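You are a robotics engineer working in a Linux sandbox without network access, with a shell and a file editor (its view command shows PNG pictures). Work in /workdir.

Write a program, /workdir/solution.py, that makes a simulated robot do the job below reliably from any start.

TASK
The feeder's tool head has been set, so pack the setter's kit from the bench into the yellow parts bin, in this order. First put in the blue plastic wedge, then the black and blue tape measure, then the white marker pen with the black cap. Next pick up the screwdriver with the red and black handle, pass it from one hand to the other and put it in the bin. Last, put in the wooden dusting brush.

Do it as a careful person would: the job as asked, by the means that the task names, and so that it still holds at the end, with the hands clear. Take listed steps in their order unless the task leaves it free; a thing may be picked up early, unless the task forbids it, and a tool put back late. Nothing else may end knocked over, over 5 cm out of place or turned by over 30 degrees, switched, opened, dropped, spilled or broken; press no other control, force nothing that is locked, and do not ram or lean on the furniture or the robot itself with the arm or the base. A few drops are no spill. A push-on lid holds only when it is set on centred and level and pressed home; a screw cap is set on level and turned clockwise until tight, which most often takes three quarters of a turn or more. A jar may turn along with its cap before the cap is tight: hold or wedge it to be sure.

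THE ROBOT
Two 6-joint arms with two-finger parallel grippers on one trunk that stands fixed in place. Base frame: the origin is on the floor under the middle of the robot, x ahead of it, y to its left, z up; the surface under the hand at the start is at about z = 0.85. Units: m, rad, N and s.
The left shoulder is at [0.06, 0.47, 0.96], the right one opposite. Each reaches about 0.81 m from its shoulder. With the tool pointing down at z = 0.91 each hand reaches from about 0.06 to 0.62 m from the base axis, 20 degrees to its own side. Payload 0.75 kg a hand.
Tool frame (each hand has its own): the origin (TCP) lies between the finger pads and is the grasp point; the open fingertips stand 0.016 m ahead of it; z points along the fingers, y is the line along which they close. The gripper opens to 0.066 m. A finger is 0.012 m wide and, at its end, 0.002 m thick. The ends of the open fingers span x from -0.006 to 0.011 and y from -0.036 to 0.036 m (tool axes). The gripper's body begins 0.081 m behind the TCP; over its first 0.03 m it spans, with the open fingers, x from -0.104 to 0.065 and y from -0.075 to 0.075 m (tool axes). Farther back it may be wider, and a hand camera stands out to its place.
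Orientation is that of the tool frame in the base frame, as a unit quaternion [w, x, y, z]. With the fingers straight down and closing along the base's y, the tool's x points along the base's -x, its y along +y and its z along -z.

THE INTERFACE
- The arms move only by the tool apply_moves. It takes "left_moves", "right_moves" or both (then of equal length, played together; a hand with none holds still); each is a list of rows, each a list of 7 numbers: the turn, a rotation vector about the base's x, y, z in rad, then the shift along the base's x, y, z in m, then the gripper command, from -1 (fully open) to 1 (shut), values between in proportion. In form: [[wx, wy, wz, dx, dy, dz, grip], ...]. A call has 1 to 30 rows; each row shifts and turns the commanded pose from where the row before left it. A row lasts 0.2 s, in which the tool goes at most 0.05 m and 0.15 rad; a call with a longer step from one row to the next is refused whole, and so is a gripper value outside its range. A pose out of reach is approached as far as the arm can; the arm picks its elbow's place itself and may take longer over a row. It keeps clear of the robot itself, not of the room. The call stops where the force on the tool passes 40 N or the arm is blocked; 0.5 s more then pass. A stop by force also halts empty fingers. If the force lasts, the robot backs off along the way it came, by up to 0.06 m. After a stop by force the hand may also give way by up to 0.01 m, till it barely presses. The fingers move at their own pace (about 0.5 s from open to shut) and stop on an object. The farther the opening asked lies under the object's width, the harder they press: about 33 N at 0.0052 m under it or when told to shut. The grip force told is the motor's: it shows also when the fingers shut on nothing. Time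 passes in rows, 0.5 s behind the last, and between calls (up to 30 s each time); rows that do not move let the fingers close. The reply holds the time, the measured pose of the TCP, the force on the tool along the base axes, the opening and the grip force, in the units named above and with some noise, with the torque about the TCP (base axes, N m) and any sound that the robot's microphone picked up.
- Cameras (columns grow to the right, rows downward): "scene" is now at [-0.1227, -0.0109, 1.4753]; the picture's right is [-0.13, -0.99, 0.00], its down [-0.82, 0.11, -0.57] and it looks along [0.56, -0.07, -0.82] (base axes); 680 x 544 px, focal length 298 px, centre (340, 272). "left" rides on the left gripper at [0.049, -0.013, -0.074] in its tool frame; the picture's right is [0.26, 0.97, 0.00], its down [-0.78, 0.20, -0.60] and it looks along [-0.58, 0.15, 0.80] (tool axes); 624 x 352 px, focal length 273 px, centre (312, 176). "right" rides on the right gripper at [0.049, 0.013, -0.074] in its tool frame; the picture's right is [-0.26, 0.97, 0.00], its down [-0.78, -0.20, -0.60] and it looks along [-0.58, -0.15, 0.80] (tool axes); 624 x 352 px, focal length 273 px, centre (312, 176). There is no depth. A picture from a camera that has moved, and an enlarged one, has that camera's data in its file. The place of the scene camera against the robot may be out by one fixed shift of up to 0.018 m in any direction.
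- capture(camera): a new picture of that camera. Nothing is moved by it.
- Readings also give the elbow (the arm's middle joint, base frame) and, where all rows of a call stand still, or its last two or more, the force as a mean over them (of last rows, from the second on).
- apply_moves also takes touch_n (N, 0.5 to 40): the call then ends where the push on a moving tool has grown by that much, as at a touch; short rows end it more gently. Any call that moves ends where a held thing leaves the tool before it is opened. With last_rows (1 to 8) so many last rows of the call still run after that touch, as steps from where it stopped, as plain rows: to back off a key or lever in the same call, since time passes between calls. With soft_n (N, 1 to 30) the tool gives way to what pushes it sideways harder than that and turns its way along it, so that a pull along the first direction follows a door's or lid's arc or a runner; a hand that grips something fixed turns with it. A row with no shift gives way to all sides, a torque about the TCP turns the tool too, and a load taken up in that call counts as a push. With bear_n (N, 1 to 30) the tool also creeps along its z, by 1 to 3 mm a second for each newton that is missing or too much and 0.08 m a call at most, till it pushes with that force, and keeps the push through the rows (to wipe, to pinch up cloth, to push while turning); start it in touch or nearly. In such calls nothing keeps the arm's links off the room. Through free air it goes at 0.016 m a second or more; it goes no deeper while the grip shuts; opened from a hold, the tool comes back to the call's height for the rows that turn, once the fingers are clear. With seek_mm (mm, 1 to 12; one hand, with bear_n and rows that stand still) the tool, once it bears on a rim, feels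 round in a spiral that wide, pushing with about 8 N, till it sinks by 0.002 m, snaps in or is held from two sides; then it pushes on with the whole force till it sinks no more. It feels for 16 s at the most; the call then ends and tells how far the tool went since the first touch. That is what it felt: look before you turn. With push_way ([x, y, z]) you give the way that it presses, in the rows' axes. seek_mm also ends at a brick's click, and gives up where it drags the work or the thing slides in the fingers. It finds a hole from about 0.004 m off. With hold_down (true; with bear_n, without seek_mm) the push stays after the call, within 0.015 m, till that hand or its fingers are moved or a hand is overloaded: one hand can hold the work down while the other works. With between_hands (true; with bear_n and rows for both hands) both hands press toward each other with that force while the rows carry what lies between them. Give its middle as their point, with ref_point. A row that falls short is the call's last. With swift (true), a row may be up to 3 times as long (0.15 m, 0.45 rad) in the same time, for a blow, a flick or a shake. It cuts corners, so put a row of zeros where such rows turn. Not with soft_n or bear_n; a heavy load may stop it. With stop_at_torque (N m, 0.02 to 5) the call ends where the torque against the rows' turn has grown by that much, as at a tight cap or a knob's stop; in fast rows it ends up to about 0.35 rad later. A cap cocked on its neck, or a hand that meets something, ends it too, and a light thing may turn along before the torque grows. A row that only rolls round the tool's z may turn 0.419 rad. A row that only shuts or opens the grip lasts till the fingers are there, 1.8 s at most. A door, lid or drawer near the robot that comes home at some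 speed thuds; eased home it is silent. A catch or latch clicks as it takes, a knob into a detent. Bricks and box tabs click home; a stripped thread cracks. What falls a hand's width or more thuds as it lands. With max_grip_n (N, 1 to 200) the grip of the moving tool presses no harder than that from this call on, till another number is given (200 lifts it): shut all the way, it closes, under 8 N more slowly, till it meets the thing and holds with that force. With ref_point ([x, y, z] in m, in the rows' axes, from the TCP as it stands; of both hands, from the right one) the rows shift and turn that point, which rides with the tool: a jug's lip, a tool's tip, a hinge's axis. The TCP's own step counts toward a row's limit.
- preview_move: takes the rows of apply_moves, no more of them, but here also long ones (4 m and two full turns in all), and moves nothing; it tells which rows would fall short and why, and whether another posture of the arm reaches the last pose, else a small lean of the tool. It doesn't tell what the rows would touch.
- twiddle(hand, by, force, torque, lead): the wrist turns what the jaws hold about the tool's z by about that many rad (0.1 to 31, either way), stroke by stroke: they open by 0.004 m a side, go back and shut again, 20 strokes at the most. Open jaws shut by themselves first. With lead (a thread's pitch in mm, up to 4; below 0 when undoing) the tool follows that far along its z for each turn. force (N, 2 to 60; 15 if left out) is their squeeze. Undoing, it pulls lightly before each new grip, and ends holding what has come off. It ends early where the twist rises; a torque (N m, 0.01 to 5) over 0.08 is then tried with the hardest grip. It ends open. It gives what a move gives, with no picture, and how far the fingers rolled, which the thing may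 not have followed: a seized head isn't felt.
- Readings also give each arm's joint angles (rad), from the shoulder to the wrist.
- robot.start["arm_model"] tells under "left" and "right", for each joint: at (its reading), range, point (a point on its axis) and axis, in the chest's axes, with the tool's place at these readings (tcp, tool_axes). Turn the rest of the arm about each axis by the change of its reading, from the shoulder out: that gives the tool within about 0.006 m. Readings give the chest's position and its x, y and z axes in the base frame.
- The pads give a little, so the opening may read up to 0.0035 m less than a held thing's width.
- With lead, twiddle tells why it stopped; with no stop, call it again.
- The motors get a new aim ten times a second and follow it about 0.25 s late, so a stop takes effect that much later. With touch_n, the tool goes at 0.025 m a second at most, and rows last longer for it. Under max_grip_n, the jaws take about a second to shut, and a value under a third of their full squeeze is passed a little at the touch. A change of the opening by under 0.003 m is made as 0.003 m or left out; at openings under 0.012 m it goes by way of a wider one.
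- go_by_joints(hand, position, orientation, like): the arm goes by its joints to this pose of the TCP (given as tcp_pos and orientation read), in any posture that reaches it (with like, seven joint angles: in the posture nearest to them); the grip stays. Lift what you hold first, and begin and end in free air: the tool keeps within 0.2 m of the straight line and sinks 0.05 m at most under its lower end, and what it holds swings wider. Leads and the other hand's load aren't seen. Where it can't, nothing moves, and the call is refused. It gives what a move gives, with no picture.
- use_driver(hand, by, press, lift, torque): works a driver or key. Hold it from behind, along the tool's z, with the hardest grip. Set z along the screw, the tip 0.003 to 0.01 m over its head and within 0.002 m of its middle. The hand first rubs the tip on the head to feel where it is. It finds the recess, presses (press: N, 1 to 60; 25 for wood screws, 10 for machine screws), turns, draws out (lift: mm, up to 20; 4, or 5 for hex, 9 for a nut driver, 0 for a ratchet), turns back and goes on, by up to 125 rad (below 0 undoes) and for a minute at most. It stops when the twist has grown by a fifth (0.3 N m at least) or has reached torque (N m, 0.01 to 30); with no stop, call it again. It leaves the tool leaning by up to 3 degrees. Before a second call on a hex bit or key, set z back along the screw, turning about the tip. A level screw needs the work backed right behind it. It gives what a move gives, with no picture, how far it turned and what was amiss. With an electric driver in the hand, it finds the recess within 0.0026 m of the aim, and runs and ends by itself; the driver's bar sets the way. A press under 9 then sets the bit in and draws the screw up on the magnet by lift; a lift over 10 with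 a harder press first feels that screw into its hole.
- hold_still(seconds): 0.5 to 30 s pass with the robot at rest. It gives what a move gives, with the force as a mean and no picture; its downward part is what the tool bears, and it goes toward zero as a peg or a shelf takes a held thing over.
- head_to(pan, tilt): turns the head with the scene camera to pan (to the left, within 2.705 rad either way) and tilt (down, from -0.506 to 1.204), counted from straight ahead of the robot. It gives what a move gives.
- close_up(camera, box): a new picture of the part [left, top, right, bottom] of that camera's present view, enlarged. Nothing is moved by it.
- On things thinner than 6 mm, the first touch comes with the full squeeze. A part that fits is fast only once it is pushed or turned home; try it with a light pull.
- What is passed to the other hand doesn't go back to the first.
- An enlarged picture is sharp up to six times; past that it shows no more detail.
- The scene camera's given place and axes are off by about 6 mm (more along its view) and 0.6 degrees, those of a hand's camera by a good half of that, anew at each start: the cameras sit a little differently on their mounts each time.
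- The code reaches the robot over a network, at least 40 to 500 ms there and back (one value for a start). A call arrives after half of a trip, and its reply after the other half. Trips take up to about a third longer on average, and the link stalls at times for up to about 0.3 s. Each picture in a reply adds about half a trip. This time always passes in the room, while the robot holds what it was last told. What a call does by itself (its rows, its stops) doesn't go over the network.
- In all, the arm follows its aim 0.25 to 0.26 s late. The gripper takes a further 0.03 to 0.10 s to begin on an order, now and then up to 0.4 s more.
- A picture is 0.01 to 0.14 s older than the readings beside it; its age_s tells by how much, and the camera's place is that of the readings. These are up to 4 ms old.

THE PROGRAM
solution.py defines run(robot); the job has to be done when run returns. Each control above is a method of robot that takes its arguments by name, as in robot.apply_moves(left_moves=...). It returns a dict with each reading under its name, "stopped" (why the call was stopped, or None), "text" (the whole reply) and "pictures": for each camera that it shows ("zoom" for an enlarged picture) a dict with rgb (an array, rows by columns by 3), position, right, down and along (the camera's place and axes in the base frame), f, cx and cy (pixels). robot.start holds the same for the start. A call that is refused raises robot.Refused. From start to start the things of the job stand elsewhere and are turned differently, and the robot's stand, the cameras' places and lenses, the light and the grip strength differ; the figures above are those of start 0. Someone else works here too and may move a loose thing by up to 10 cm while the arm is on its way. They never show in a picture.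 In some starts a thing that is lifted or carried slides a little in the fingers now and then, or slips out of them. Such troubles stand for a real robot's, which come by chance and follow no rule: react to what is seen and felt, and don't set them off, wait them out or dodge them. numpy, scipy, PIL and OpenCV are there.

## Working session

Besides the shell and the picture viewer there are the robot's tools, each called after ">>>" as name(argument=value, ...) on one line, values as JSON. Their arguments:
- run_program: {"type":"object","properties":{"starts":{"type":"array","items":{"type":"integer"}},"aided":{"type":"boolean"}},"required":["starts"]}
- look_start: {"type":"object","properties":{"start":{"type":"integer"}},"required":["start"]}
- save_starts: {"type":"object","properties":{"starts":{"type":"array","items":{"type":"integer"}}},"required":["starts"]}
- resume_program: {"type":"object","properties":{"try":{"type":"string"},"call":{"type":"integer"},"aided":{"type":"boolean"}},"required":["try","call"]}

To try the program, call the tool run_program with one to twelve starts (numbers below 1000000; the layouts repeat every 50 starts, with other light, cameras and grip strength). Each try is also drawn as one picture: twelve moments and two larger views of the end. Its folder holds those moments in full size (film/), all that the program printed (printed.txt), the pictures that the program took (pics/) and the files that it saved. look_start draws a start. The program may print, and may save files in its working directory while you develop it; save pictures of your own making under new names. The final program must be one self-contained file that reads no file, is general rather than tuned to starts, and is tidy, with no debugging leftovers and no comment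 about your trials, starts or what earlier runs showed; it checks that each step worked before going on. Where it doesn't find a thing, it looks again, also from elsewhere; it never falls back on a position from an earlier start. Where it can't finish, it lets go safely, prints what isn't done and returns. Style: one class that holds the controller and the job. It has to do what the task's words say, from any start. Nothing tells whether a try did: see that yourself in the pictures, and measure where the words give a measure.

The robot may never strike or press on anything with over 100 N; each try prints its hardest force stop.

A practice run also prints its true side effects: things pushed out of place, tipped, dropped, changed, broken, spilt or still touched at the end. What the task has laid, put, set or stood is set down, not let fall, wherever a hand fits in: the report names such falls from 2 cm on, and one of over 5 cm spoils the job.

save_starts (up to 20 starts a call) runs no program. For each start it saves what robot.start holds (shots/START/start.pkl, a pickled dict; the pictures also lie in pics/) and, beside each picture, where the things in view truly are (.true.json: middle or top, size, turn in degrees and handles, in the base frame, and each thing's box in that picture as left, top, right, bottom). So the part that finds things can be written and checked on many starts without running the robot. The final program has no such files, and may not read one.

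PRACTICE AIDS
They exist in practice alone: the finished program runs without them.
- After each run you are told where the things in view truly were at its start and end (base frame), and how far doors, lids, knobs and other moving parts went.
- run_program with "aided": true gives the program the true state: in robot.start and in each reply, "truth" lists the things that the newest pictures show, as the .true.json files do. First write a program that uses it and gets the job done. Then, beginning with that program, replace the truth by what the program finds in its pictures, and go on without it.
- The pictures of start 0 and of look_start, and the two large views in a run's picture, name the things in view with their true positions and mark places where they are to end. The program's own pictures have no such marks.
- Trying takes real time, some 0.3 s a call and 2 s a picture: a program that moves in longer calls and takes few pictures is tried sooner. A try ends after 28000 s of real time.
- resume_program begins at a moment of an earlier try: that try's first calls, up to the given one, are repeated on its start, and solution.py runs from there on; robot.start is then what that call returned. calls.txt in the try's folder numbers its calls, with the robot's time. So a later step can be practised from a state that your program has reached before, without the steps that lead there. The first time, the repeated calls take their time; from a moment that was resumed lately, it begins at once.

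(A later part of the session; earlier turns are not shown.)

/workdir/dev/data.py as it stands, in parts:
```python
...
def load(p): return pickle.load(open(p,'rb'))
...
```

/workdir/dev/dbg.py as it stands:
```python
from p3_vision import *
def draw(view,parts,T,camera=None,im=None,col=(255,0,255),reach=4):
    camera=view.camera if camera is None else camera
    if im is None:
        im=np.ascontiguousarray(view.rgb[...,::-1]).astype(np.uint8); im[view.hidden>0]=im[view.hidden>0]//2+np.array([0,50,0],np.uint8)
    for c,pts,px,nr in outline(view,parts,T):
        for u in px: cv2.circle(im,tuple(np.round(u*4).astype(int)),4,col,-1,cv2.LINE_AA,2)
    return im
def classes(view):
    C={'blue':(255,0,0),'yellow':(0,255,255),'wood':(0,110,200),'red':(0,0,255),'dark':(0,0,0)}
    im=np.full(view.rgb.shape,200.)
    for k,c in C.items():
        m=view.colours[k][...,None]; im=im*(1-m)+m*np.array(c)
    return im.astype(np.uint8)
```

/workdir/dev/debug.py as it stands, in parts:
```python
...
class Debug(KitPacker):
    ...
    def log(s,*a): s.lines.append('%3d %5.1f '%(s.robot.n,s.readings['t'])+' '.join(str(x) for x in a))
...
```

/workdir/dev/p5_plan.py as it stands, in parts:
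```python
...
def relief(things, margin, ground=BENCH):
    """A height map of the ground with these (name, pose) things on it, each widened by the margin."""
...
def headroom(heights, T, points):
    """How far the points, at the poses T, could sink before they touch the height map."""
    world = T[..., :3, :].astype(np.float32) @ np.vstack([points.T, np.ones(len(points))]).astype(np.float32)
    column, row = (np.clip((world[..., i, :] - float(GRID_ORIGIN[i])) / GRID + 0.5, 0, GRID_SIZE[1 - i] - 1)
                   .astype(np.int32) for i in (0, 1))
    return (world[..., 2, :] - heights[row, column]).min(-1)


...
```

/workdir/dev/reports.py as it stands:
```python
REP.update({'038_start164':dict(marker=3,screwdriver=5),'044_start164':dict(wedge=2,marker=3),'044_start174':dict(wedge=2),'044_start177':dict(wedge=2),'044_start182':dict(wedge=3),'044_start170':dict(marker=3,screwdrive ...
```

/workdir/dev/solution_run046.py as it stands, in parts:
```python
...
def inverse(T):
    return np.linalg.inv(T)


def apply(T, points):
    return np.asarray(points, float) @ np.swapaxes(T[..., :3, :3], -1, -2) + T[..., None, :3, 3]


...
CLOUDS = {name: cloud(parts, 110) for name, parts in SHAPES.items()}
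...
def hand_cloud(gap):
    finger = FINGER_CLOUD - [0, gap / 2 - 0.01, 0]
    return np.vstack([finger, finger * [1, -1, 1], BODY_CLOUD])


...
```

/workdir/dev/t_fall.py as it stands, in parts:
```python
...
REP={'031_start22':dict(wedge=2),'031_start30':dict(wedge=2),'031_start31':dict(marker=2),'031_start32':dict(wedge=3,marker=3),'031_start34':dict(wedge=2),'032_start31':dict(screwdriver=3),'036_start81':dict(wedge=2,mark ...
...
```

```bash
cd /workdir; for s in 220 224 209 214; do grep "INSPECT brush" runs/049_start$s/log.txt | cut -c1-170; done; grep -v "fuse\|stage\|view\|grip \|discover\|reset" runs/049_start220/log.txt | cut -c1-150
```

```text
625 1084.8 INSPECT brush True wed[-2 -2  1] tap[0 0 5] mar[-6  1  4] scr[-3  2  3] bru[ 0 -1  1] | fell 3 tilt 10
444 804.8 INSPECT brush True wed[ 4 -3  1] tap[ 2 -1  2] mar[ 0 -1  2] scr[ 1 -1  2] bru[ 5 -1 -4] | fell 21 tilt 12
474 706.1 INSPECT brush True wed[ 5 -1  1] tap[-3 -6  7] mar[ 3 -7 -1] scr[-1 -4 -3] bru[ 2 -4  0] | fell 1 tilt 0
409 611.9 INSPECT brush True wed[ 3 -3  0] tap[ 3 -4  2] mar[ 4  0 -4] scr[ 3 -2  5] bru[ 5 -3 -1] | fell 4 tilt 0
  6   7.9 SURVEY wedge brush screwdriver marker tape
  8   7.9 PLAN hold left screwdriver c70 fall 42 at -61
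  8   7.9 PLAN hold left tape c85 fall 38 at 2
  8   7.9 PLAN hold right tape c32 fall 15 at -2
  8   7.9 PICK wedge edge 0.314
  8   7.9 PLAN grasp left wedge (0.008, 0.028, 0.45) c72 True at 40 roll -0.6 d 502
 30  74.5 ease left [ 0  1 -2] [0.  0.2 0.1] F [-16.9, 6.3, 1.0]
 35  80.2 hold wedge q [1.0] moved [-1  0  0] [-0.1  1.  -0.3] gap 37.2 ERR [-3 -3  0] yaw -1 slope 1/0
 35  80.2 PLAN place left c70 fall 41 [ 6 40] [-184.3  -29.8    0.4] z 927 tilt 37.9
 35  80.2 PLAN hold left wedge c70 fall 41 at 35
 35  80.2 PLAN hold right wedge c39 fall 32 at 35
 36  80.2 PLAN SETDOWN left right [0.449 0.137 0.872] c 7
 39  95.5 hold wedge q [0.98] moved [-1  0  1] [0.1 4.3 0.3] gap 37.2 ERR [ 4 -1 -3] yaw -0 slope 4/5
 44 101.7 ease left [1 0 0] [ 0.  -0.2  0.1] F [11.8, -9.8, 2.8]
 44 101.7 RELEASE wedge lowest -3 middle 11 balance 12
 49 108.8 PICK wedge edge 0.310
 49 108.8 PLAN grasp left wedge (0.008, 0.028, 0.45) c69 True at 36 roll -0.6 d 524
 49 108.8 PLAN grasp right wedge (0.008, 0.028, 0.45) c89 True at 20 roll 1.4 d 586
 62 127.0 ease left [-1  1  0] [0.1 0.  0.1] F [-12.2, 10.7, 1.0]
 66 131.6 hold wedge q [0.99] moved [0 0 0] [-0.  -0.4 -0.2] gap 37.2 ERR [ 5 -2  0] yaw -1 slope -0/0
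 66 131.6 PLAN place left c70 fall 42 [ 5 46] [-183.7  -28.7   -3.3] z 924 tilt 38.2
 66 131.6 PLAN hold left wedge c70 fall 41 at 38
 66 131.6 PLAN hold right wedge c37 fall 26 at 44
 67 131.6 PLAN SETDOWN left right [0.384 0.094 0.87 ] c 7
 70 145.4 hold wedge q [1.0] moved [0 0 0] [-0.1  0.3 -0.1] gap 37.2 ERR [-4  0 -1] yaw 0 slope 0/1
 75 151.5 ease left [ 0  0 -1] [-0.2 -0.2  0. ] F [8.6, -8.8, 12.3]
 75 151.5 RELEASE wedge lowest -4 middle 4 balance 5
 80 158.6 PICK wedge edge 0.310
 80 158.6 PLAN grasp left wedge (0.008, 0.028, 0.45) c71 True at 38 roll -1.0 d 506
 80 158.6 PLAN grasp right wedge (0.008, 0.028, 0.45) c37 True at 46 roll -0.1 d 555
104 216.2 ease right [-1  0 -1] [ 0.2  0.2 -0.1] F [-4.2, -10.3, 3.1]
108 221.2 hold wedge q [0.99] moved [1 0 0] [-0.1  0.5  0.2] gap 37.2 ERR [ 3 -1  0] yaw 1 slope -1/0
108 221.2 PLAN place right c32 fall 26 [-18   2] [ 79.7 -15.1   0.4] z 904 tilt 11.8
110 225.2 hold wedge q [0.99] moved [0 0 0] [-0.   0.1  0. ] gap 37.2 ERR [ 3 -1  0] yaw 1 slope 3/6
111 225.2 PLAN place right c32 fall 26 [-18   2] [ 79.  -15.    0.4] z 904 tilt 11.9
128 245.5 ease right [-1  1  2] [ 0.1  0.1 -0. ] F [-18.2, -19.1, 0.0]
129 245.5 hold wedge q [0.97] moved [0 0 0] [ 0.3  2.  -0.3] gap 37.2 ERR [ 2 -2  1] yaw 1 slope 17/16
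130 245.5 RELEASE wedge lowest -1 middle 27 balance 32
145 287.3 INSPECT wedge True wed[-1  0  1] | fell 19 tilt 0
145 287.3 PLAN hold left screwdriver c63 fall 39 at -58
145 287.3 PICK tape edge 0.306
145 287.3 PLAN grasp right tape (0.008, 0.028, 0.45) c31 True at 1 roll 0.0 d 409
158 311.5 ease right [ 0 -1  0] [-0.3 -0.   0.1] F [-14.5, -4.5, 0.2]
162 316.4 hold tape q [0.69, 0.69] moved [ 0  0 -1] [ 0.3  3.9 -0.2] gap 31.6 ERR [4 0 0] yaw 0 slope 4/0
162 316.4 PLAN place right c30 fall 15 [ 29 -69] [174.6  -0.3  42.7] z 902 tilt 46.7
164 321.8 hold tape q [0.78] moved [0 0 0] [ 0.   0.6 -0. ] gap 31.6 ERR [4 0 1] yaw -4 slope -3/56
165 321.8 PLAN place right c30 fall 15 [ 30 -69] [173.8   0.1  41.8] z 902 tilt 46.3
181 342.0 ease right [0 0 2] [-0.2 -0.2  0.3] F [-23.7, -19.0, 1.3]
182 342.0 hold tape q [0.64, 0.68] moved [0 0 0] [-0.1  0.1 -0. ] gap 31.6 ERR [3 0 1] yaw -3 slope 0/43
183 342.0 RELEASE tape lowest 2 middle 17 balance 17
198 381.2 INSPECT tape True wed[-1  1  1] tap[1 0 4] | fell 21 tilt 90
198 381.2 PICK marker edge 0.306
198 381.2 PLAN grasp left marker (0.008, 0.028, 0.45) c43 True at 36 roll 0.1 d 302
211 401.2 ease left [-1  1  1] [-0.2 -0.3  0.2] F [1.0, -2.7, 7.2]
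215 405.9 hold marker q [0.61, 0.62] moved [-1  0  0] [-0.   0.2  0. ] gap 19.0 ERR [-3  2  3] yaw 0 slope 0/1
215 405.9 PLAN place left c40 fall 34 [ 4 27] [175.7 -33.4   1.5] z 927 tilt 38.4
215 405.9 PLAN hold left marker c44 fall 35 at 33
215 405.9 PLAN hold right marker c25 fall 19 at -37
216 405.9 PLAN SETDOWN left right [0.387 0.093 0.87 ] c 5
218 413.5 hold marker q [0.61, 0.62] moved [-1  0  0] [-0.   0.7  0. ] gap 19.0 ERR [-5  1  0] yaw 0 slope 2/3
224 421.1 ease left [-1  0 -1] [-0.2  0.1  0.1] F [3.8, -4.7, 7.5]
224 421.1 RELEASE marker lowest -4 middle -4 balance -4
229 428.1 PICK marker edge 0.306
229 428.1 PLAN grasp left marker (0.008, 0.028, 0.45) c42 True at -33 roll -0.1 d 531
229 428.1 PLAN grasp right marker (0.008, 0.028, 0.45) c22 True at 37 roll -0.0 d 572
240 461.2 PICK marker edge 0.306
240 461.2 PLAN grasp left marker (0.008, 0.028, 0.45) c43 True at 35 roll -0.2 d 507
240 461.2 PLAN grasp right marker (0.008, 0.028, 0.45) c23 True at 33 roll -0.4 d 574
254 489.8 ease right [ 0 -2 -2] [-0.3  0.1  0.1] F [-14.0, -27.9, 0.0]
259 495.5 hold marker q [0.66, 0.62] moved [1 0 0] [-0.  0. -0.] gap 19.2 ERR [1 1 2] yaw -2 slope -3/4
259 495.5 PLAN place right c18 fall 17 [-27  14] [ 84.5 -12.5   6. ] z 899 tilt 14.0
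262 501.1 hold marker q [0.75, 0.78] moved [0 0 0] [-0.   1.6 -0. ] gap 19.2 ERR [3 2 1] yaw -1 slope -2/3
263 501.1 PLAN place right c16 fall 15 [-34  13] [ 84.3 -10.9  10.4] z 896 tilt 16.4
278 519.6 ease right [-1  1  2] [-0. -0. -0.] F [-19.7, -21.7, -1.6]
279 519.6 hold marker q [0.67, 0.67] moved [0 0 0] [-0.   0.6 -0. ] gap 19.2 ERR [2 1 1] yaw -1 slope 13/17
280 519.6 RELEASE marker lowest 3 middle 16 balance 16
296 563.2 INSPECT marker True wed[-1  0  1] tap[ 1 -1  4] mar[1 1 1] | fell 17 tilt 144
296 563.2 PICK screwdriver edge 0.306
296 563.2 PLAN hold left screwdriver c61 fall 38 at -64
296 563.2 PLAN grasp right screwdriver (0.008, 0.028, 0.45) c63 True at -15 roll 0.0 d 538
310 587.4 ease right [-2 -1 -2] [ 0.2  0.2 -0.2] F [4.0, 2.5, 5.7]
318 596.3 hold screwdriver q [0.51, 0.53] moved [ 3 -1  1] [0.  3.9 0.6] gap 25.4 ERR [ 3 -3 -2] yaw 4 slope 1/10
319 598.7 PLAN hold left screwdriver c54 fall 33 at -78
319 598.7 PLAN pass [ 0.444 -0.194  0.933] giver at -18 taker at -78
323 614.9 hold screwdriver q [0.28, 0.28] moved [0 0 0] [0. 0. 0.] gap 25.4 ERR [ 5 -5 -2] yaw 3 slope 19/74
333 632.7 ease left [-1  2 -3] [ 0.2  0.2 -0. ] F [-9.6, 26.2, 1.6]
336 637.5 offer q0.61 [-3  2 -4] [-0.1 -0.1  0.2]
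340 647.6 hold screwdriver q [0.62, 0.55] moved [-4  0  0] [ 0.2 -3.4 -0.2] gap 29.2 ERR [ 0 -2  0] yaw 2 slope 15/74
340 647.6 PLAN place left c40 fall 33 [-31 -10] [-99.9  27.6 -40.7] z 944 tilt 36.9
342 653.0 hold screwdriver q [0.57, 0.62] moved [0 0 0] [ 0.  -0.5 -0.1] gap 29.2 ERR [1 0 0] yaw 2 slope -24/44
343 653.0 PLAN place left c39 fall 32 [-29   1] [-99.1  27.  -39.4] z 942 tilt 35.7
360 673.9 ease left [ 1  1 10] [-0.3 -0.8  0.2] F [-19.4, 24.4, 0.5]
362 675.1 hold screwdriver q [0.66, 0.43] moved [ 1 -1 -1] [-0.1  3.6  0.2] gap 28.8 ERR [ 1 -2 -2] yaw 4 slope -28/67
366 679.9 hold screwdriver q [0.67, 0.69] moved [-1  1  0] [-0.2 -1.4  0.3] gap 28.8 ERR [ 0 -4  2] yaw 2 slope -22/46
366 679.9 PLAN place left c48 fall 36 [-22  -2] [-91.9  29.6 -40.1] z 949 tilt 36.9
366 679.9 PLAN hold left screwdriver c59 fall 37 at -68
370 686.1 hold screwdriver q [0.69, 0.56] moved [0 0 0] [ 0.   0.1 -0. ] gap 28.8 ERR [ 0 -1  0] yaw 1 slope -28/44
371 686.1 PLAN place left c46 fall 36 [-20  -6] [-89.4  29.5 -39.8] z 948 tilt 36.7
377 695.1 ease left [  0  -1 114] [-13.9 -10.2   1.8] F [3.7, -4.5, 7.0]
379 696.2 hold screwdriver q [0.7, 0.5] moved [0 0 0] [-0.  -0.4  0. ] gap 28.8 ERR [0 0 1] yaw 1 slope -31/51
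383 700.0 hold screwdriver q [0.69, 0.57] moved [0 0 0] [ 0.   0.3 -0. ] gap 28.8 ERR [ 1 -3  2] yaw 2 slope -29/45
383 700.0 PLAN place left c98 fall 53 [20 21] [70.9 41.9 33.1] z 979 tilt 36.8
383 700.0 PLAN hold left screwdriver c89 fall 48 at -68
384 700.0 PLAN SETDOWN left left [0.449 0.184 0.879] c -2
387 713.9 hold screwdriver q [0.53, 0.56] moved [2 0 1] [ 0.  -0.8 -0.1] gap 28.8 ERR [-4 -4 -3] yaw 3 slope -9/104
392 720.1 ease left [-1  1  0] [-0.   0.2 -0.1] F [-6.1, 4.4, 3.9]
392 720.1 RELEASE screwdriver lowest -3 middle -2 balance 3
397 727.3 PICK screwdriver edge 0.306
397 727.3 PLAN grasp left screwdriver (0.008, 0.028, 0.45) c86 True at -67 roll -0.9 d 485
403 735.8 PICK screwdriver edge 0.306
403 735.8 PLAN grasp left screwdriver (0.008, 0.028, 0.45) c86 True at -68 roll -0.5 d 489
417 754.5 ease left [-2  0  0] [-0.   0.1 -0.2] F [3.1, -2.8, 5.8]
421 759.2 hold screwdriver q [0.64, 0.61] moved [ 1 -1  0] [0.  0.8 0. ] gap 29.0 ERR [-4 -6  0] yaw 3 slope -5/99
421 759.2 PLAN place left c77 fall 46 [18 28] [56.8 36.2 24.2] z 961 tilt 38.6
421 759.2 PLAN hold left screwdriver c58 fall 36 at -68
422 759.2 PLAN SETDOWN left left [0.37  0.129 0.877] c -2
425 774.7 hold screwdriver q [0.53, 0.53] moved [0 0 0] [ 0.1 -0.9 -0.2] gap 28.8 ERR [ 3 -7 -3] yaw 3 slope -9/97
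430 781.0 ease left [-1  0 -1] [ 0.  -0.2 -0.1] F [3.8, -3.1, 6.3]
430 781.0 RELEASE screwdriver lowest -3 middle -2 balance 3
435 788.2 PICK screwdriver edge 0.306
435 788.2 PLAN grasp left screwdriver (0.008, 0.028, 0.45) c58 True at -68 roll 0.1 d 409
449 806.5 ease left [-1  0 -1] [ 0.1  0.4 -0.1] F [1.1, -3.0, 7.1]
453 811.4 hold screwdriver q [0.51, 0.53] moved [-2  1  0] [-0.3  0.4  0.4] gap 29.2 ERR [ 1 -7  2] yaw 5 slope -5/100
453 811.4 PLAN place left c49 fall 36 [-20   1] [-90.1  29.5 -39.7] z 944 tilt 36.5
455 817.0 hold screwdriver q [0.51, 0.52] moved [0 0 0] [-0.   0.4  0. ] gap 29.2 ERR [-2  2  0] yaw -0 slope -28/38
456 817.0 PLAN place left c48 fall 36 [-19  -1] [-88.7  29.3 -39.5] z 944 tilt 36.5
470 834.6 ease left [ 0  0 14] [-1.2 -1.2 -0.1] F [-20.9, 24.7, 0.8]
472 835.8 hold screwdriver q [0.46, 0.44] moved [0 0 0] [0. 0. 0.] gap 29.0 ERR [-2  1  0] yaw 2 slope -34/61
475 838.5    stop: stopped in row 2 (left hand): the force on the tool passed its limit at 40 N (the readings
477 840.9 hold screwdriver q [0.5, 0.51] moved [0 0 0] [ 0.  -0.7 -0. ] gap 29.0 ERR [-3  2  0] yaw 1 slope -35/58
477 840.9 PLAN place left c59 fall 40 [-19   2] [-87.9  31.4 -40.2] z 949 tilt 37.2
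479 844.4 hold screwdriver q [0.57, 0.59] moved [ 0  0 -1] [ 0.2  0.8 -0.2] gap 29.0 ERR [-2  3 -1] yaw 0 slope -31/43
480 844.4 PLAN place left c60 fall 40 [-17  -2] [-86.8  31.9 -39.8] z 950 tilt 37.4
495 863.5 ease left [ 0 -1  8] [-0.5 -0.9 -0.6] F [-4.8, 6.2, 6.3]
497 864.6 hold screwdriver q [0.47, 0.54] moved [0 0 0] [0. 0. 0.] gap 28.8 ERR [-4  2  3] yaw -2 slope -37/66
499 864.6    stop: stopped in row 2 (left hand): the force on the tool passed its limit at 40 N (the readings
502 870.8 hold screwdriver q [0.51, 0.57] moved [0 0 0] [-0.1  2.   0.2] gap 28.8 ERR [-3  3  2] yaw -3 slope -30/43
502 870.8 PLAN place left c89 fall 50 [-19   5] [-86.1  37.8 -41.4] z 965 tilt 42.0
505 874.7 hold screwdriver q [0.52, 0.56] moved [0 0 0] [ 0.   0.1 -0.1] gap 28.8 ERR [-4  2  2] yaw -3 slope -38/44
506 874.7 PLAN place left c90 fall 50 [-17  16] [-82.   38.7 -39.7] z 966 tilt 41.3
521 893.4 ease left [0 0 3] [-0.1 -0.8 -0.6] F [-21.4, 22.1, -3.7]
522 893.4 hold screwdriver q [0.39, 0.5] moved [0 0 0] [0. 0. 0.] gap 28.8 ERR [-6  1  8] yaw -6 slope -45/69
523 893.4 RELEASE screwdriver lowest -11 middle 48 balance 72
538 932.0 INSPECT screwdriver True wed[-2  0  1] tap[ 0 -1  5] mar[-5  5  2] scr[-3  0  3] | fell 45 tilt 169
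538 932.0 PICK brush edge 0.306
538 932.0 PLAN grasp left brush (0.008, 0.028, 0.45) c54 True at -23 roll -0.2 d 589
551 954.0 ease left [-1 -1 -2] [-0.1  0.1  0.1] F [6.9, -1.0, 4.9]
556 959.7 hold brush q [0.9] moved [-1  0 -1] [ 0.1  0.1 -0.1] gap 35.2 ERR [ 0 -2 -2] yaw -1 slope 8/9
556 959.7 PLAN place left c47 fall 36 [ 1 29] [-22.8  33.1 -14.4] z 937 tilt 33.7
556 959.7 PLAN hold left brush c44 fall 35 at 23
556 959.7 PLAN hold right brush c27 fall 24 at 8
557 959.7 PLAN SETDOWN left right [0.442 0.129 0.892] c 6
560 970.8 hold brush q [0.82] moved [0 0 0] [ 0.  -0.2  0.2] gap 35.2 ERR [ 0 -1 -2] yaw -1 slope 0/0
566 978.3 ease left [0 0 2] [-0.2 -0.1  0. ] F [7.9, -5.9, 8.8]
566 978.3 RELEASE brush lowest -1 middle 4 balance 4
571 985.5 PICK brush edge 0.306
571 985.5 PLAN grasp left brush (0.008, 0.028, 0.45) c43 True at 27 roll 0.2 d 517
571 985.5 PLAN grasp right brush (0.008, 0.028, 0.45) c28 True at 13 roll -0.4 d 572
587 1016.6 ease right [-1 -2 -4] [-0.5  0.3 -0.1] F [9.5, 17.7, 1.4]
592 1022.2 hold brush q [0.94] moved [1 0 0] [ 0.1  0.7 -0. ] gap 35.2 ERR [ 0  0 -1] yaw -0 slope -3/3
592 1022.2 PLAN place right c21 fall 21 [-11   8] [79.4 -9.6 -0.4] z 915 tilt 24.3
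594 1027.0 hold brush q [0.94] moved [-1  0  1] [-0.2 -2.9  0.2] gap 35.2 ERR [1 1 0] yaw -1 slope 4/7
595 1027.0 PLAN place right c21 fall 21 [-8  6] [ 75.2 -10.   -0.9] z 917 tilt 26.7
609 1044.4 ease right [1 0 4] [ 0.  -0.2  0.1] F [-18.4, -19.5, -1.7]
610 1044.4 hold brush q [0.85] moved [0 0 0] [ 0.1  1.4 -0.2] gap 35.2 ERR [ 2 -1 -1] yaw -0 slope 11/13
611 1044.4 RELEASE brush lowest 9 middle 25 balance 25
625 1084.8 INSPECT brush True wed[-2 -2  1] tap[0 0 5] mar[-6  1  4] scr[-3  2  3] bru[ 0 -1  1] | fell 3 tilt 10
625 1084.8 errors [-0.8  0.  -0.2  1.8  0.1 -4.  -0.1  0.  -0.1  0.4 -0.2 -1.1] [ 3  5 -6] mount {'left': np.float64(0.9926470588235294), 'right': np.
```

```bash
cd /workdir/dev; cat t_fall.py; cat >> reports.py <<'E'
REP.update({'049_start247':dict(wedge=2),'049_start217':dict(marker=2)})
E
python3 t_fall.py 038 044 045 049 2>&1 | grep -i "screw" | cut -c1-150
```

```text
import sys,glob,re
REP={'031_start22':dict(wedge=2),'031_start30':dict(wedge=2),'031_start31':dict(marker=2),'031_start32':dict(wedge=3,marker=3),'031_start34':dict(wedge=2),'032_start31':dict(screwdriver=3),'036_start81':dict(wedge=2,marker=2),'029_start20':dict(screwdriver=3),'029_start24':dict(screwdriver=3),'029_start27':dict(screwdriver=3)}
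try: exec(open('reports.py').read())
except FileNotFoundError: pass
rows=[]
for d in [x for a in sys.argv[1:] for x in sorted(glob.glob('/workdir/runs/%s*'%a))]:
    L=open(d+'/log.txt').read().splitlines(); k=d.split('/')[-1]
    for i,l in enumerate(L):
        if 'INSPECT' in l:
            n=l.split()[3]; rel=[x for x in L[:i] if 'RELEASE' in x][-1].split(); e=[x for x in L[:i] if ' ease ' in x][-1]; st=[x for x in L[:i] if 'stage' in x][-2:]
            fell=int(re.search(r'fell (-?\d+)',l)[1]); rep=REP.get(k,{}).get(n,'-')
            pl=[x for x in L[:i] if 'PLAN place' in x][-1]
            if int(rel[7])>=24 or rep!='-': rows.append((n,int(rel[7]),'%s %-11s low %3s mid %s bal %s fell %3d REP %s | short %s lag %s %s'%(k[2:].replace('_start','/'),n,rel[5],rel[7],rel[9],fell,rep,re.search(r'\[(.*?)\]',e)[1].split()[-1],[re.search(r'lag (-?\d+)',x)[1] for x in st],re.findall(r'\[(.*?)\]',pl)[1].split()[1:])))
for r in sorted(rows): print(r[2].replace("'",''))
9/211 screwdriver low  -3 mid 24 bal 38 fell  23 REP - | short 0 lag [-8, -10] [23.2, 9.2]
5/173 screwdriver low   3 mid 25 bal 38 fell  10 REP - | short 3 lag [-10, -6] [20.4, -6.2]
8/168 screwdriver low   0 mid 25 bal 38 fell   7 REP - | short 0 lag [-13, -11] [22.7, -47.]
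9/235 screwdriver low -10 mid 25 bal 42 fell  19 REP - | short 2 lag [-9, -8] [25.3, -17.1]
4/161 screwdriver low  -3 mid 27 bal 42 fell  10 REP - | short 1 lag [-9, -9] [24.8, 9.5]
9/217 screwdriver low  -3 mid 28 bal 43 fell   8 REP - | short 3 lag [-7, -8] [24.3, 8.1]
5/181 screwdriver low  -4 mid 31 bal 48 fell  34 REP - | short 0 lag [-10, -10] [27.9, -1.3]
4/170 screwdriver low  -2 mid 36 bal 55 fell  42 REP 3 | short 4 lag [-4, -6] [26.8, -33.5]
9/214 screwdriver low   1 mid 36 bal 54 fell  26 REP - | short 0 lag [-10, -10] [30.3, 2.8]
4/174 screwdriver low -14 mid 40 bal 63 fell  32 REP - | short 2 lag [-8, -8] [36.4, 43.6]
4/163 screwdriver low -10 mid 41 bal 64 fell  41 REP - | short 4 lag [-10, -6] [34.5, 39.7]
4/177 screwdriver low  -6 mid 41 bal 63 fell  20 REP - | short 4 lag [-8, -7] [34.3, -50.]
4/159 screwdriver low  -3 mid 42 bal 63 fell  33 REP - | short 6 lag [-7, -4] [32.3, -38.8]
9/209 screwdriver low  -6 mid 43 bal 65 fell  39 REP - | short 4 lag [-7, -6] [33.8, -40.7]
4/164 screwdriver low   5 mid 44 bal 62 fell  30 REP - | short 4 lag [-11, -15] [30.2, 27.3]
8/164 screwdriver low  11 mid 44 bal 60 fell  49 REP 5 | short 10 lag [9, -41] [27.7, 37.3]
4/182 screwdriver low   1 mid 48 bal 69 fell  29 REP - | short -4 lag [-13, -14] [38.8, -27.2]
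9/220 screwdriver low -11 mid 48 bal 72 fell  45 REP - | short 3 lag [-9, -6] [38.7, -39.7]
8/159 screwdriver low   2 mid 51 bal 72 fell  44 REP - | short 1 lag [-12, -9] [38.8, -33.2]
9/224 screwdriver low   3 mid 51 bal 72 fell  41 REP - | short 1 lag [2, -9] [38.7, 41.6]
8/163 screwdriver low   3 mid 52 bal 74 fell  34 REP - | short 4 lag [-4, -15] [38.2, 34.9]
```

```bash
cd /workdir; sed -n '/^343 /,/^383 /p' runs/049_start220/log.txt | grep -v fuse | cut -c1-150; sed -n '/^456 /,/^477 /p' runs/049_start220/log.txt | grep -v fuse | cut -c1-150 | tail -14
```

```text
343 653.0 view 73 scene
343 653.0 PLAN place left c39 fall 32 [-29   1] [-99.1  27.  -39.4] z 942 tilt 35.7
347 659.5       stage z 1107 [-1  1 -6] [0.6 0.6 0.1] F [3.1, -4.4, 5.9] lag -8 d 573
348 660.6       stage z 1092 [-1  0 -2] [ 0.1  0.3 -0.3] F [-5.3, 4.6, 0.7] lag -12 d 572
349 661.8       stage z 1077 [-1  1 -4] [ 0.6  0.5 -0.1] F [-16.4, 18.8, -7.4] lag -14 d 573
350 662.9       stage z 1062 [0 1 1] [ 0.2 -0.6 -0.3] F [-17.1, 18.6, -6.8] lag -9 d 573
351 664.0       stage z 1047 [-1  0 -3] [0.3 0.5 0.3] F [-19.6, 23.8, -9.8] lag -14 d 574
352 665.1       stage z 1032 [-1  0 -4] [0.3 0.6 0.1] F [-20.5, 23.5, -8.2] lag -14 d 575
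353 666.2       stage z 1017 [-1  0 -4] [ 0.3  0.2 -0.1] F [-20.1, 23.3, -8.4] lag -14 d 577
354 667.2       stage z 1002 [-1  0 -3] [0.4 0.5 0. ] F [-20.8, 24.0, -8.6] lag -13 d 578
355 668.3       stage z 987 [-1  0 -2] [0.3 0.1 0.1] F [-22.4, 24.4, -7.2] lag -12 d 580
356 669.5       stage z 972 [ 1  1 -3] [ 0.5  0.5 -0.1] F [-23.2, 25.3, -7.0] lag -13 d 583
357 670.6       stage z 957 [ 2  1 -2] [0.3 0.3 0.3] F [-21.8, 26.4, -6.2] lag -12 d 586
358 671.8       stage z 952 [1 1 1] [0.1 0.1 0.1] F [-11.6, 14.3, 1.5] lag -5 d 587
359 672.9       stage z 947 [1 1 6] [-0.6 -0.4  0.1] F [2.7, -2.1, 8.6] lag -4 d 588
360 673.9       stage z 942 [ 1  1 10] [-0.3 -0.8  0.2] F [-19.4, 24.4, 0.5] lag 0 d 589
360 673.9 ease left [ 1  1 10] [-0.3 -0.8  0.2] F [-19.4, 24.4, 0.5]
362 675.1 view 74 left
362 675.1 hold screwdriver q [0.66, 0.43] moved [ 1 -1 -1] [-0.1  3.6  0.2] gap 28.8 ERR [ 1 -2 -2] yaw 4 slope -28/67
363 675.1 view 75 scene
366 679.9 view 76 left
366 679.9 hold screwdriver q [0.67, 0.69] moved [-1  1  0] [-0.2 -1.4  0.3] gap 28.8 ERR [ 0 -4  2] yaw 2 slope -22/46
366 679.9 PLAN place left c48 fall 36 [-22  -2] [-91.9  29.6 -40.1] z 949 tilt 36.9
366 679.9 PLAN hold left screwdriver c59 fall 37 at -68
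367 683.5 reset left lag -43 moved [ 0  0 -8] 
369 686.1 reset left lag -44 moved [ 0 -1 -6] 
370 686.1 view 77 left
370 686.1 hold screwdriver q [0.69, 0.56] moved [0 0 0] [ 0.   0.1 -0. ] gap 28.8 ERR [ 0 -1  0] yaw 1 slope -28/44
371 686.1 view 78 scene
371 686.1 PLAN place left c46 fall 36 [-20  -6] [-89.4  29.5 -39.8] z 948 tilt 36.7
374 691.7       stage z 1112 [ 0 -1 -8] [0.7 0.9 0.1] F [-12.6, 13.5, -6.5] lag -11 d 571
375 692.8       stage z 1098 [0 0 0] [ 0.2 -0.  -0.3] F [3.8, -4.7, 5.3] lag -7 d 571
377 695.1 reset left lag -13 moved [ 0  0 -7] 
377 695.1       stage z 1083 [  0  -1 -20] [ 1.9  1.8 -0.2] F [3.7, -4.5, 7.0] lag -7 d 572
377 695.1 ease left [  0  -1 114] [-13.9 -10.2   1.8] F [3.7, -4.5, 7.0]
379 696.2 view 79 left
379 696.2 hold screwdriver q [0.7, 0.5] moved [0 0 0] [-0.  -0.4  0. ] gap 28.8 ERR [0 0 1] yaw 1 slope -31/51
380 696.2 view 80 scene
383 700.0 view 81 left
464 827.8       stage z 1018 [-1  0 -4] [ 0.4  0.5 -0.1] F [-21.0, 22.4, -8.2] lag -14 d 576
465 829.0       stage z 1004 [ 0  0 -4] [0.3 0.1 0. ] F [-21.6, 24.7, -8.1] lag -14 d 578
466 830.1       stage z 989 [-2  1 -1] [ 0.1  0.1 -0.2] F [-13.8, 13.9, -2.8] lag -11 d 580
467 831.1       stage z 974 [-2  1 -5] [ 0.3  0.5 -0.2] F [-21.6, 23.4, -4.4] lag -15 d 583
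468 832.4       stage z 959 [0 1 0] [-0.1 -0.1  0.1] F [-22.0, 25.1, -3.2] lag -10 d 586
469 833.5       stage z 954 [0 0 4] [-0.3 -0.4  0.1] F [-22.3, 24.1, -2.1] lag -6 d 587
470 834.6       stage z 949 [0 0 9] [-0.6 -0.7 -0.1] F [-20.9, 24.7, 0.8] lag -1 d 588
470 834.6 ease left [ 0  0 14] [-1.2 -1.2 -0.1] F [-20.9, 24.7, 0.8]
472 835.8 view 99 left
472 835.8 hold screwdriver q [0.46, 0.44] moved [0 0 0] [0. 0. 0.] gap 29.0 ERR [-2  1  0] yaw 2 slope -34/61
473 835.8 view 100 scene
475 838.5    stop: stopped in row 2 (left hand): the force on the tool passed its limit at 40 N (the readings
476 840.9 reset left lag 0 moved [ 0  0 -7] 
477 840.9 view 101 left
```

```bash
cd /workdir/dev; python3 - <<'E'
import pickle,numpy as np
from p6_job import *
np.set_printoptions(precision=3,suppress=True,linewidth=200)
V=pickle.load(open('/workdir/runs/049_start220/log.pkl','rb'))
for i,r in enumerate(V):
    if 'left' in r['held'] and r['held']['left'][0]=='screwdriver' and r['source']=='scene' and r['tools']['left'][2,3]<1.0:
        T=r['tools']['left']; P=T@r['held']['left'][1]; t=r['truth']['screwdriver']; B=r['poses']['bin']
        pts=hand_cloud(r['gap']['left'])
        print(i,r['n'],'true foot',t['foot_top_z'],'mid',t['centre'][2],'est foot %.3f mid %.3f'%(apply(P,CLOUDS['screwdriver'])[:,2].min(),P[2,3]),'tip in bin',apply(inverse(B)@P,[[.1,0,0]])[0],'hand room',[round(float(headroom(relief([('bin',B)],m),T,pts)),3) for m in (0,.002,.004,.006)])
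E
python3 sv.py 049_start220 74,75,99,100 2 640 n
```

```text
75 363 true foot [0.84, 0.975] mid 0.908 est foot 0.859 mid 0.908 tip in bin [-0.049 -0.085 -0.052] hand room [0.011, 0.009, 0.009, 0.009]
91 422 true foot [0.9, 0.952] mid 0.926 est foot 0.911 mid 0.924 tip in bin [0.096 0.083 0.002] hand room [0.071, 0.071, 0.071, 0.071]
100 473 true foot [0.841, 0.984] mid 0.913 est foot 0.856 mid 0.914 tip in bin [-0.035 -0.08  -0.055] hand room [0.012, 0.012, 0.012, 0.012]
105 498 true foot [0.841, 0.984] mid 0.912 est foot 0.849 mid 0.912 tip in bin [-0.031 -0.078 -0.061] hand room [0.012, 0.012, 0.012, 0.012]
110 523 true foot [0.841, 0.996] mid 0.919 est foot 0.843 mid 0.916 tip in bin [-0.029 -0.049 -0.067] hand room [0.018, 0.018, 0.017, 0.017]
```

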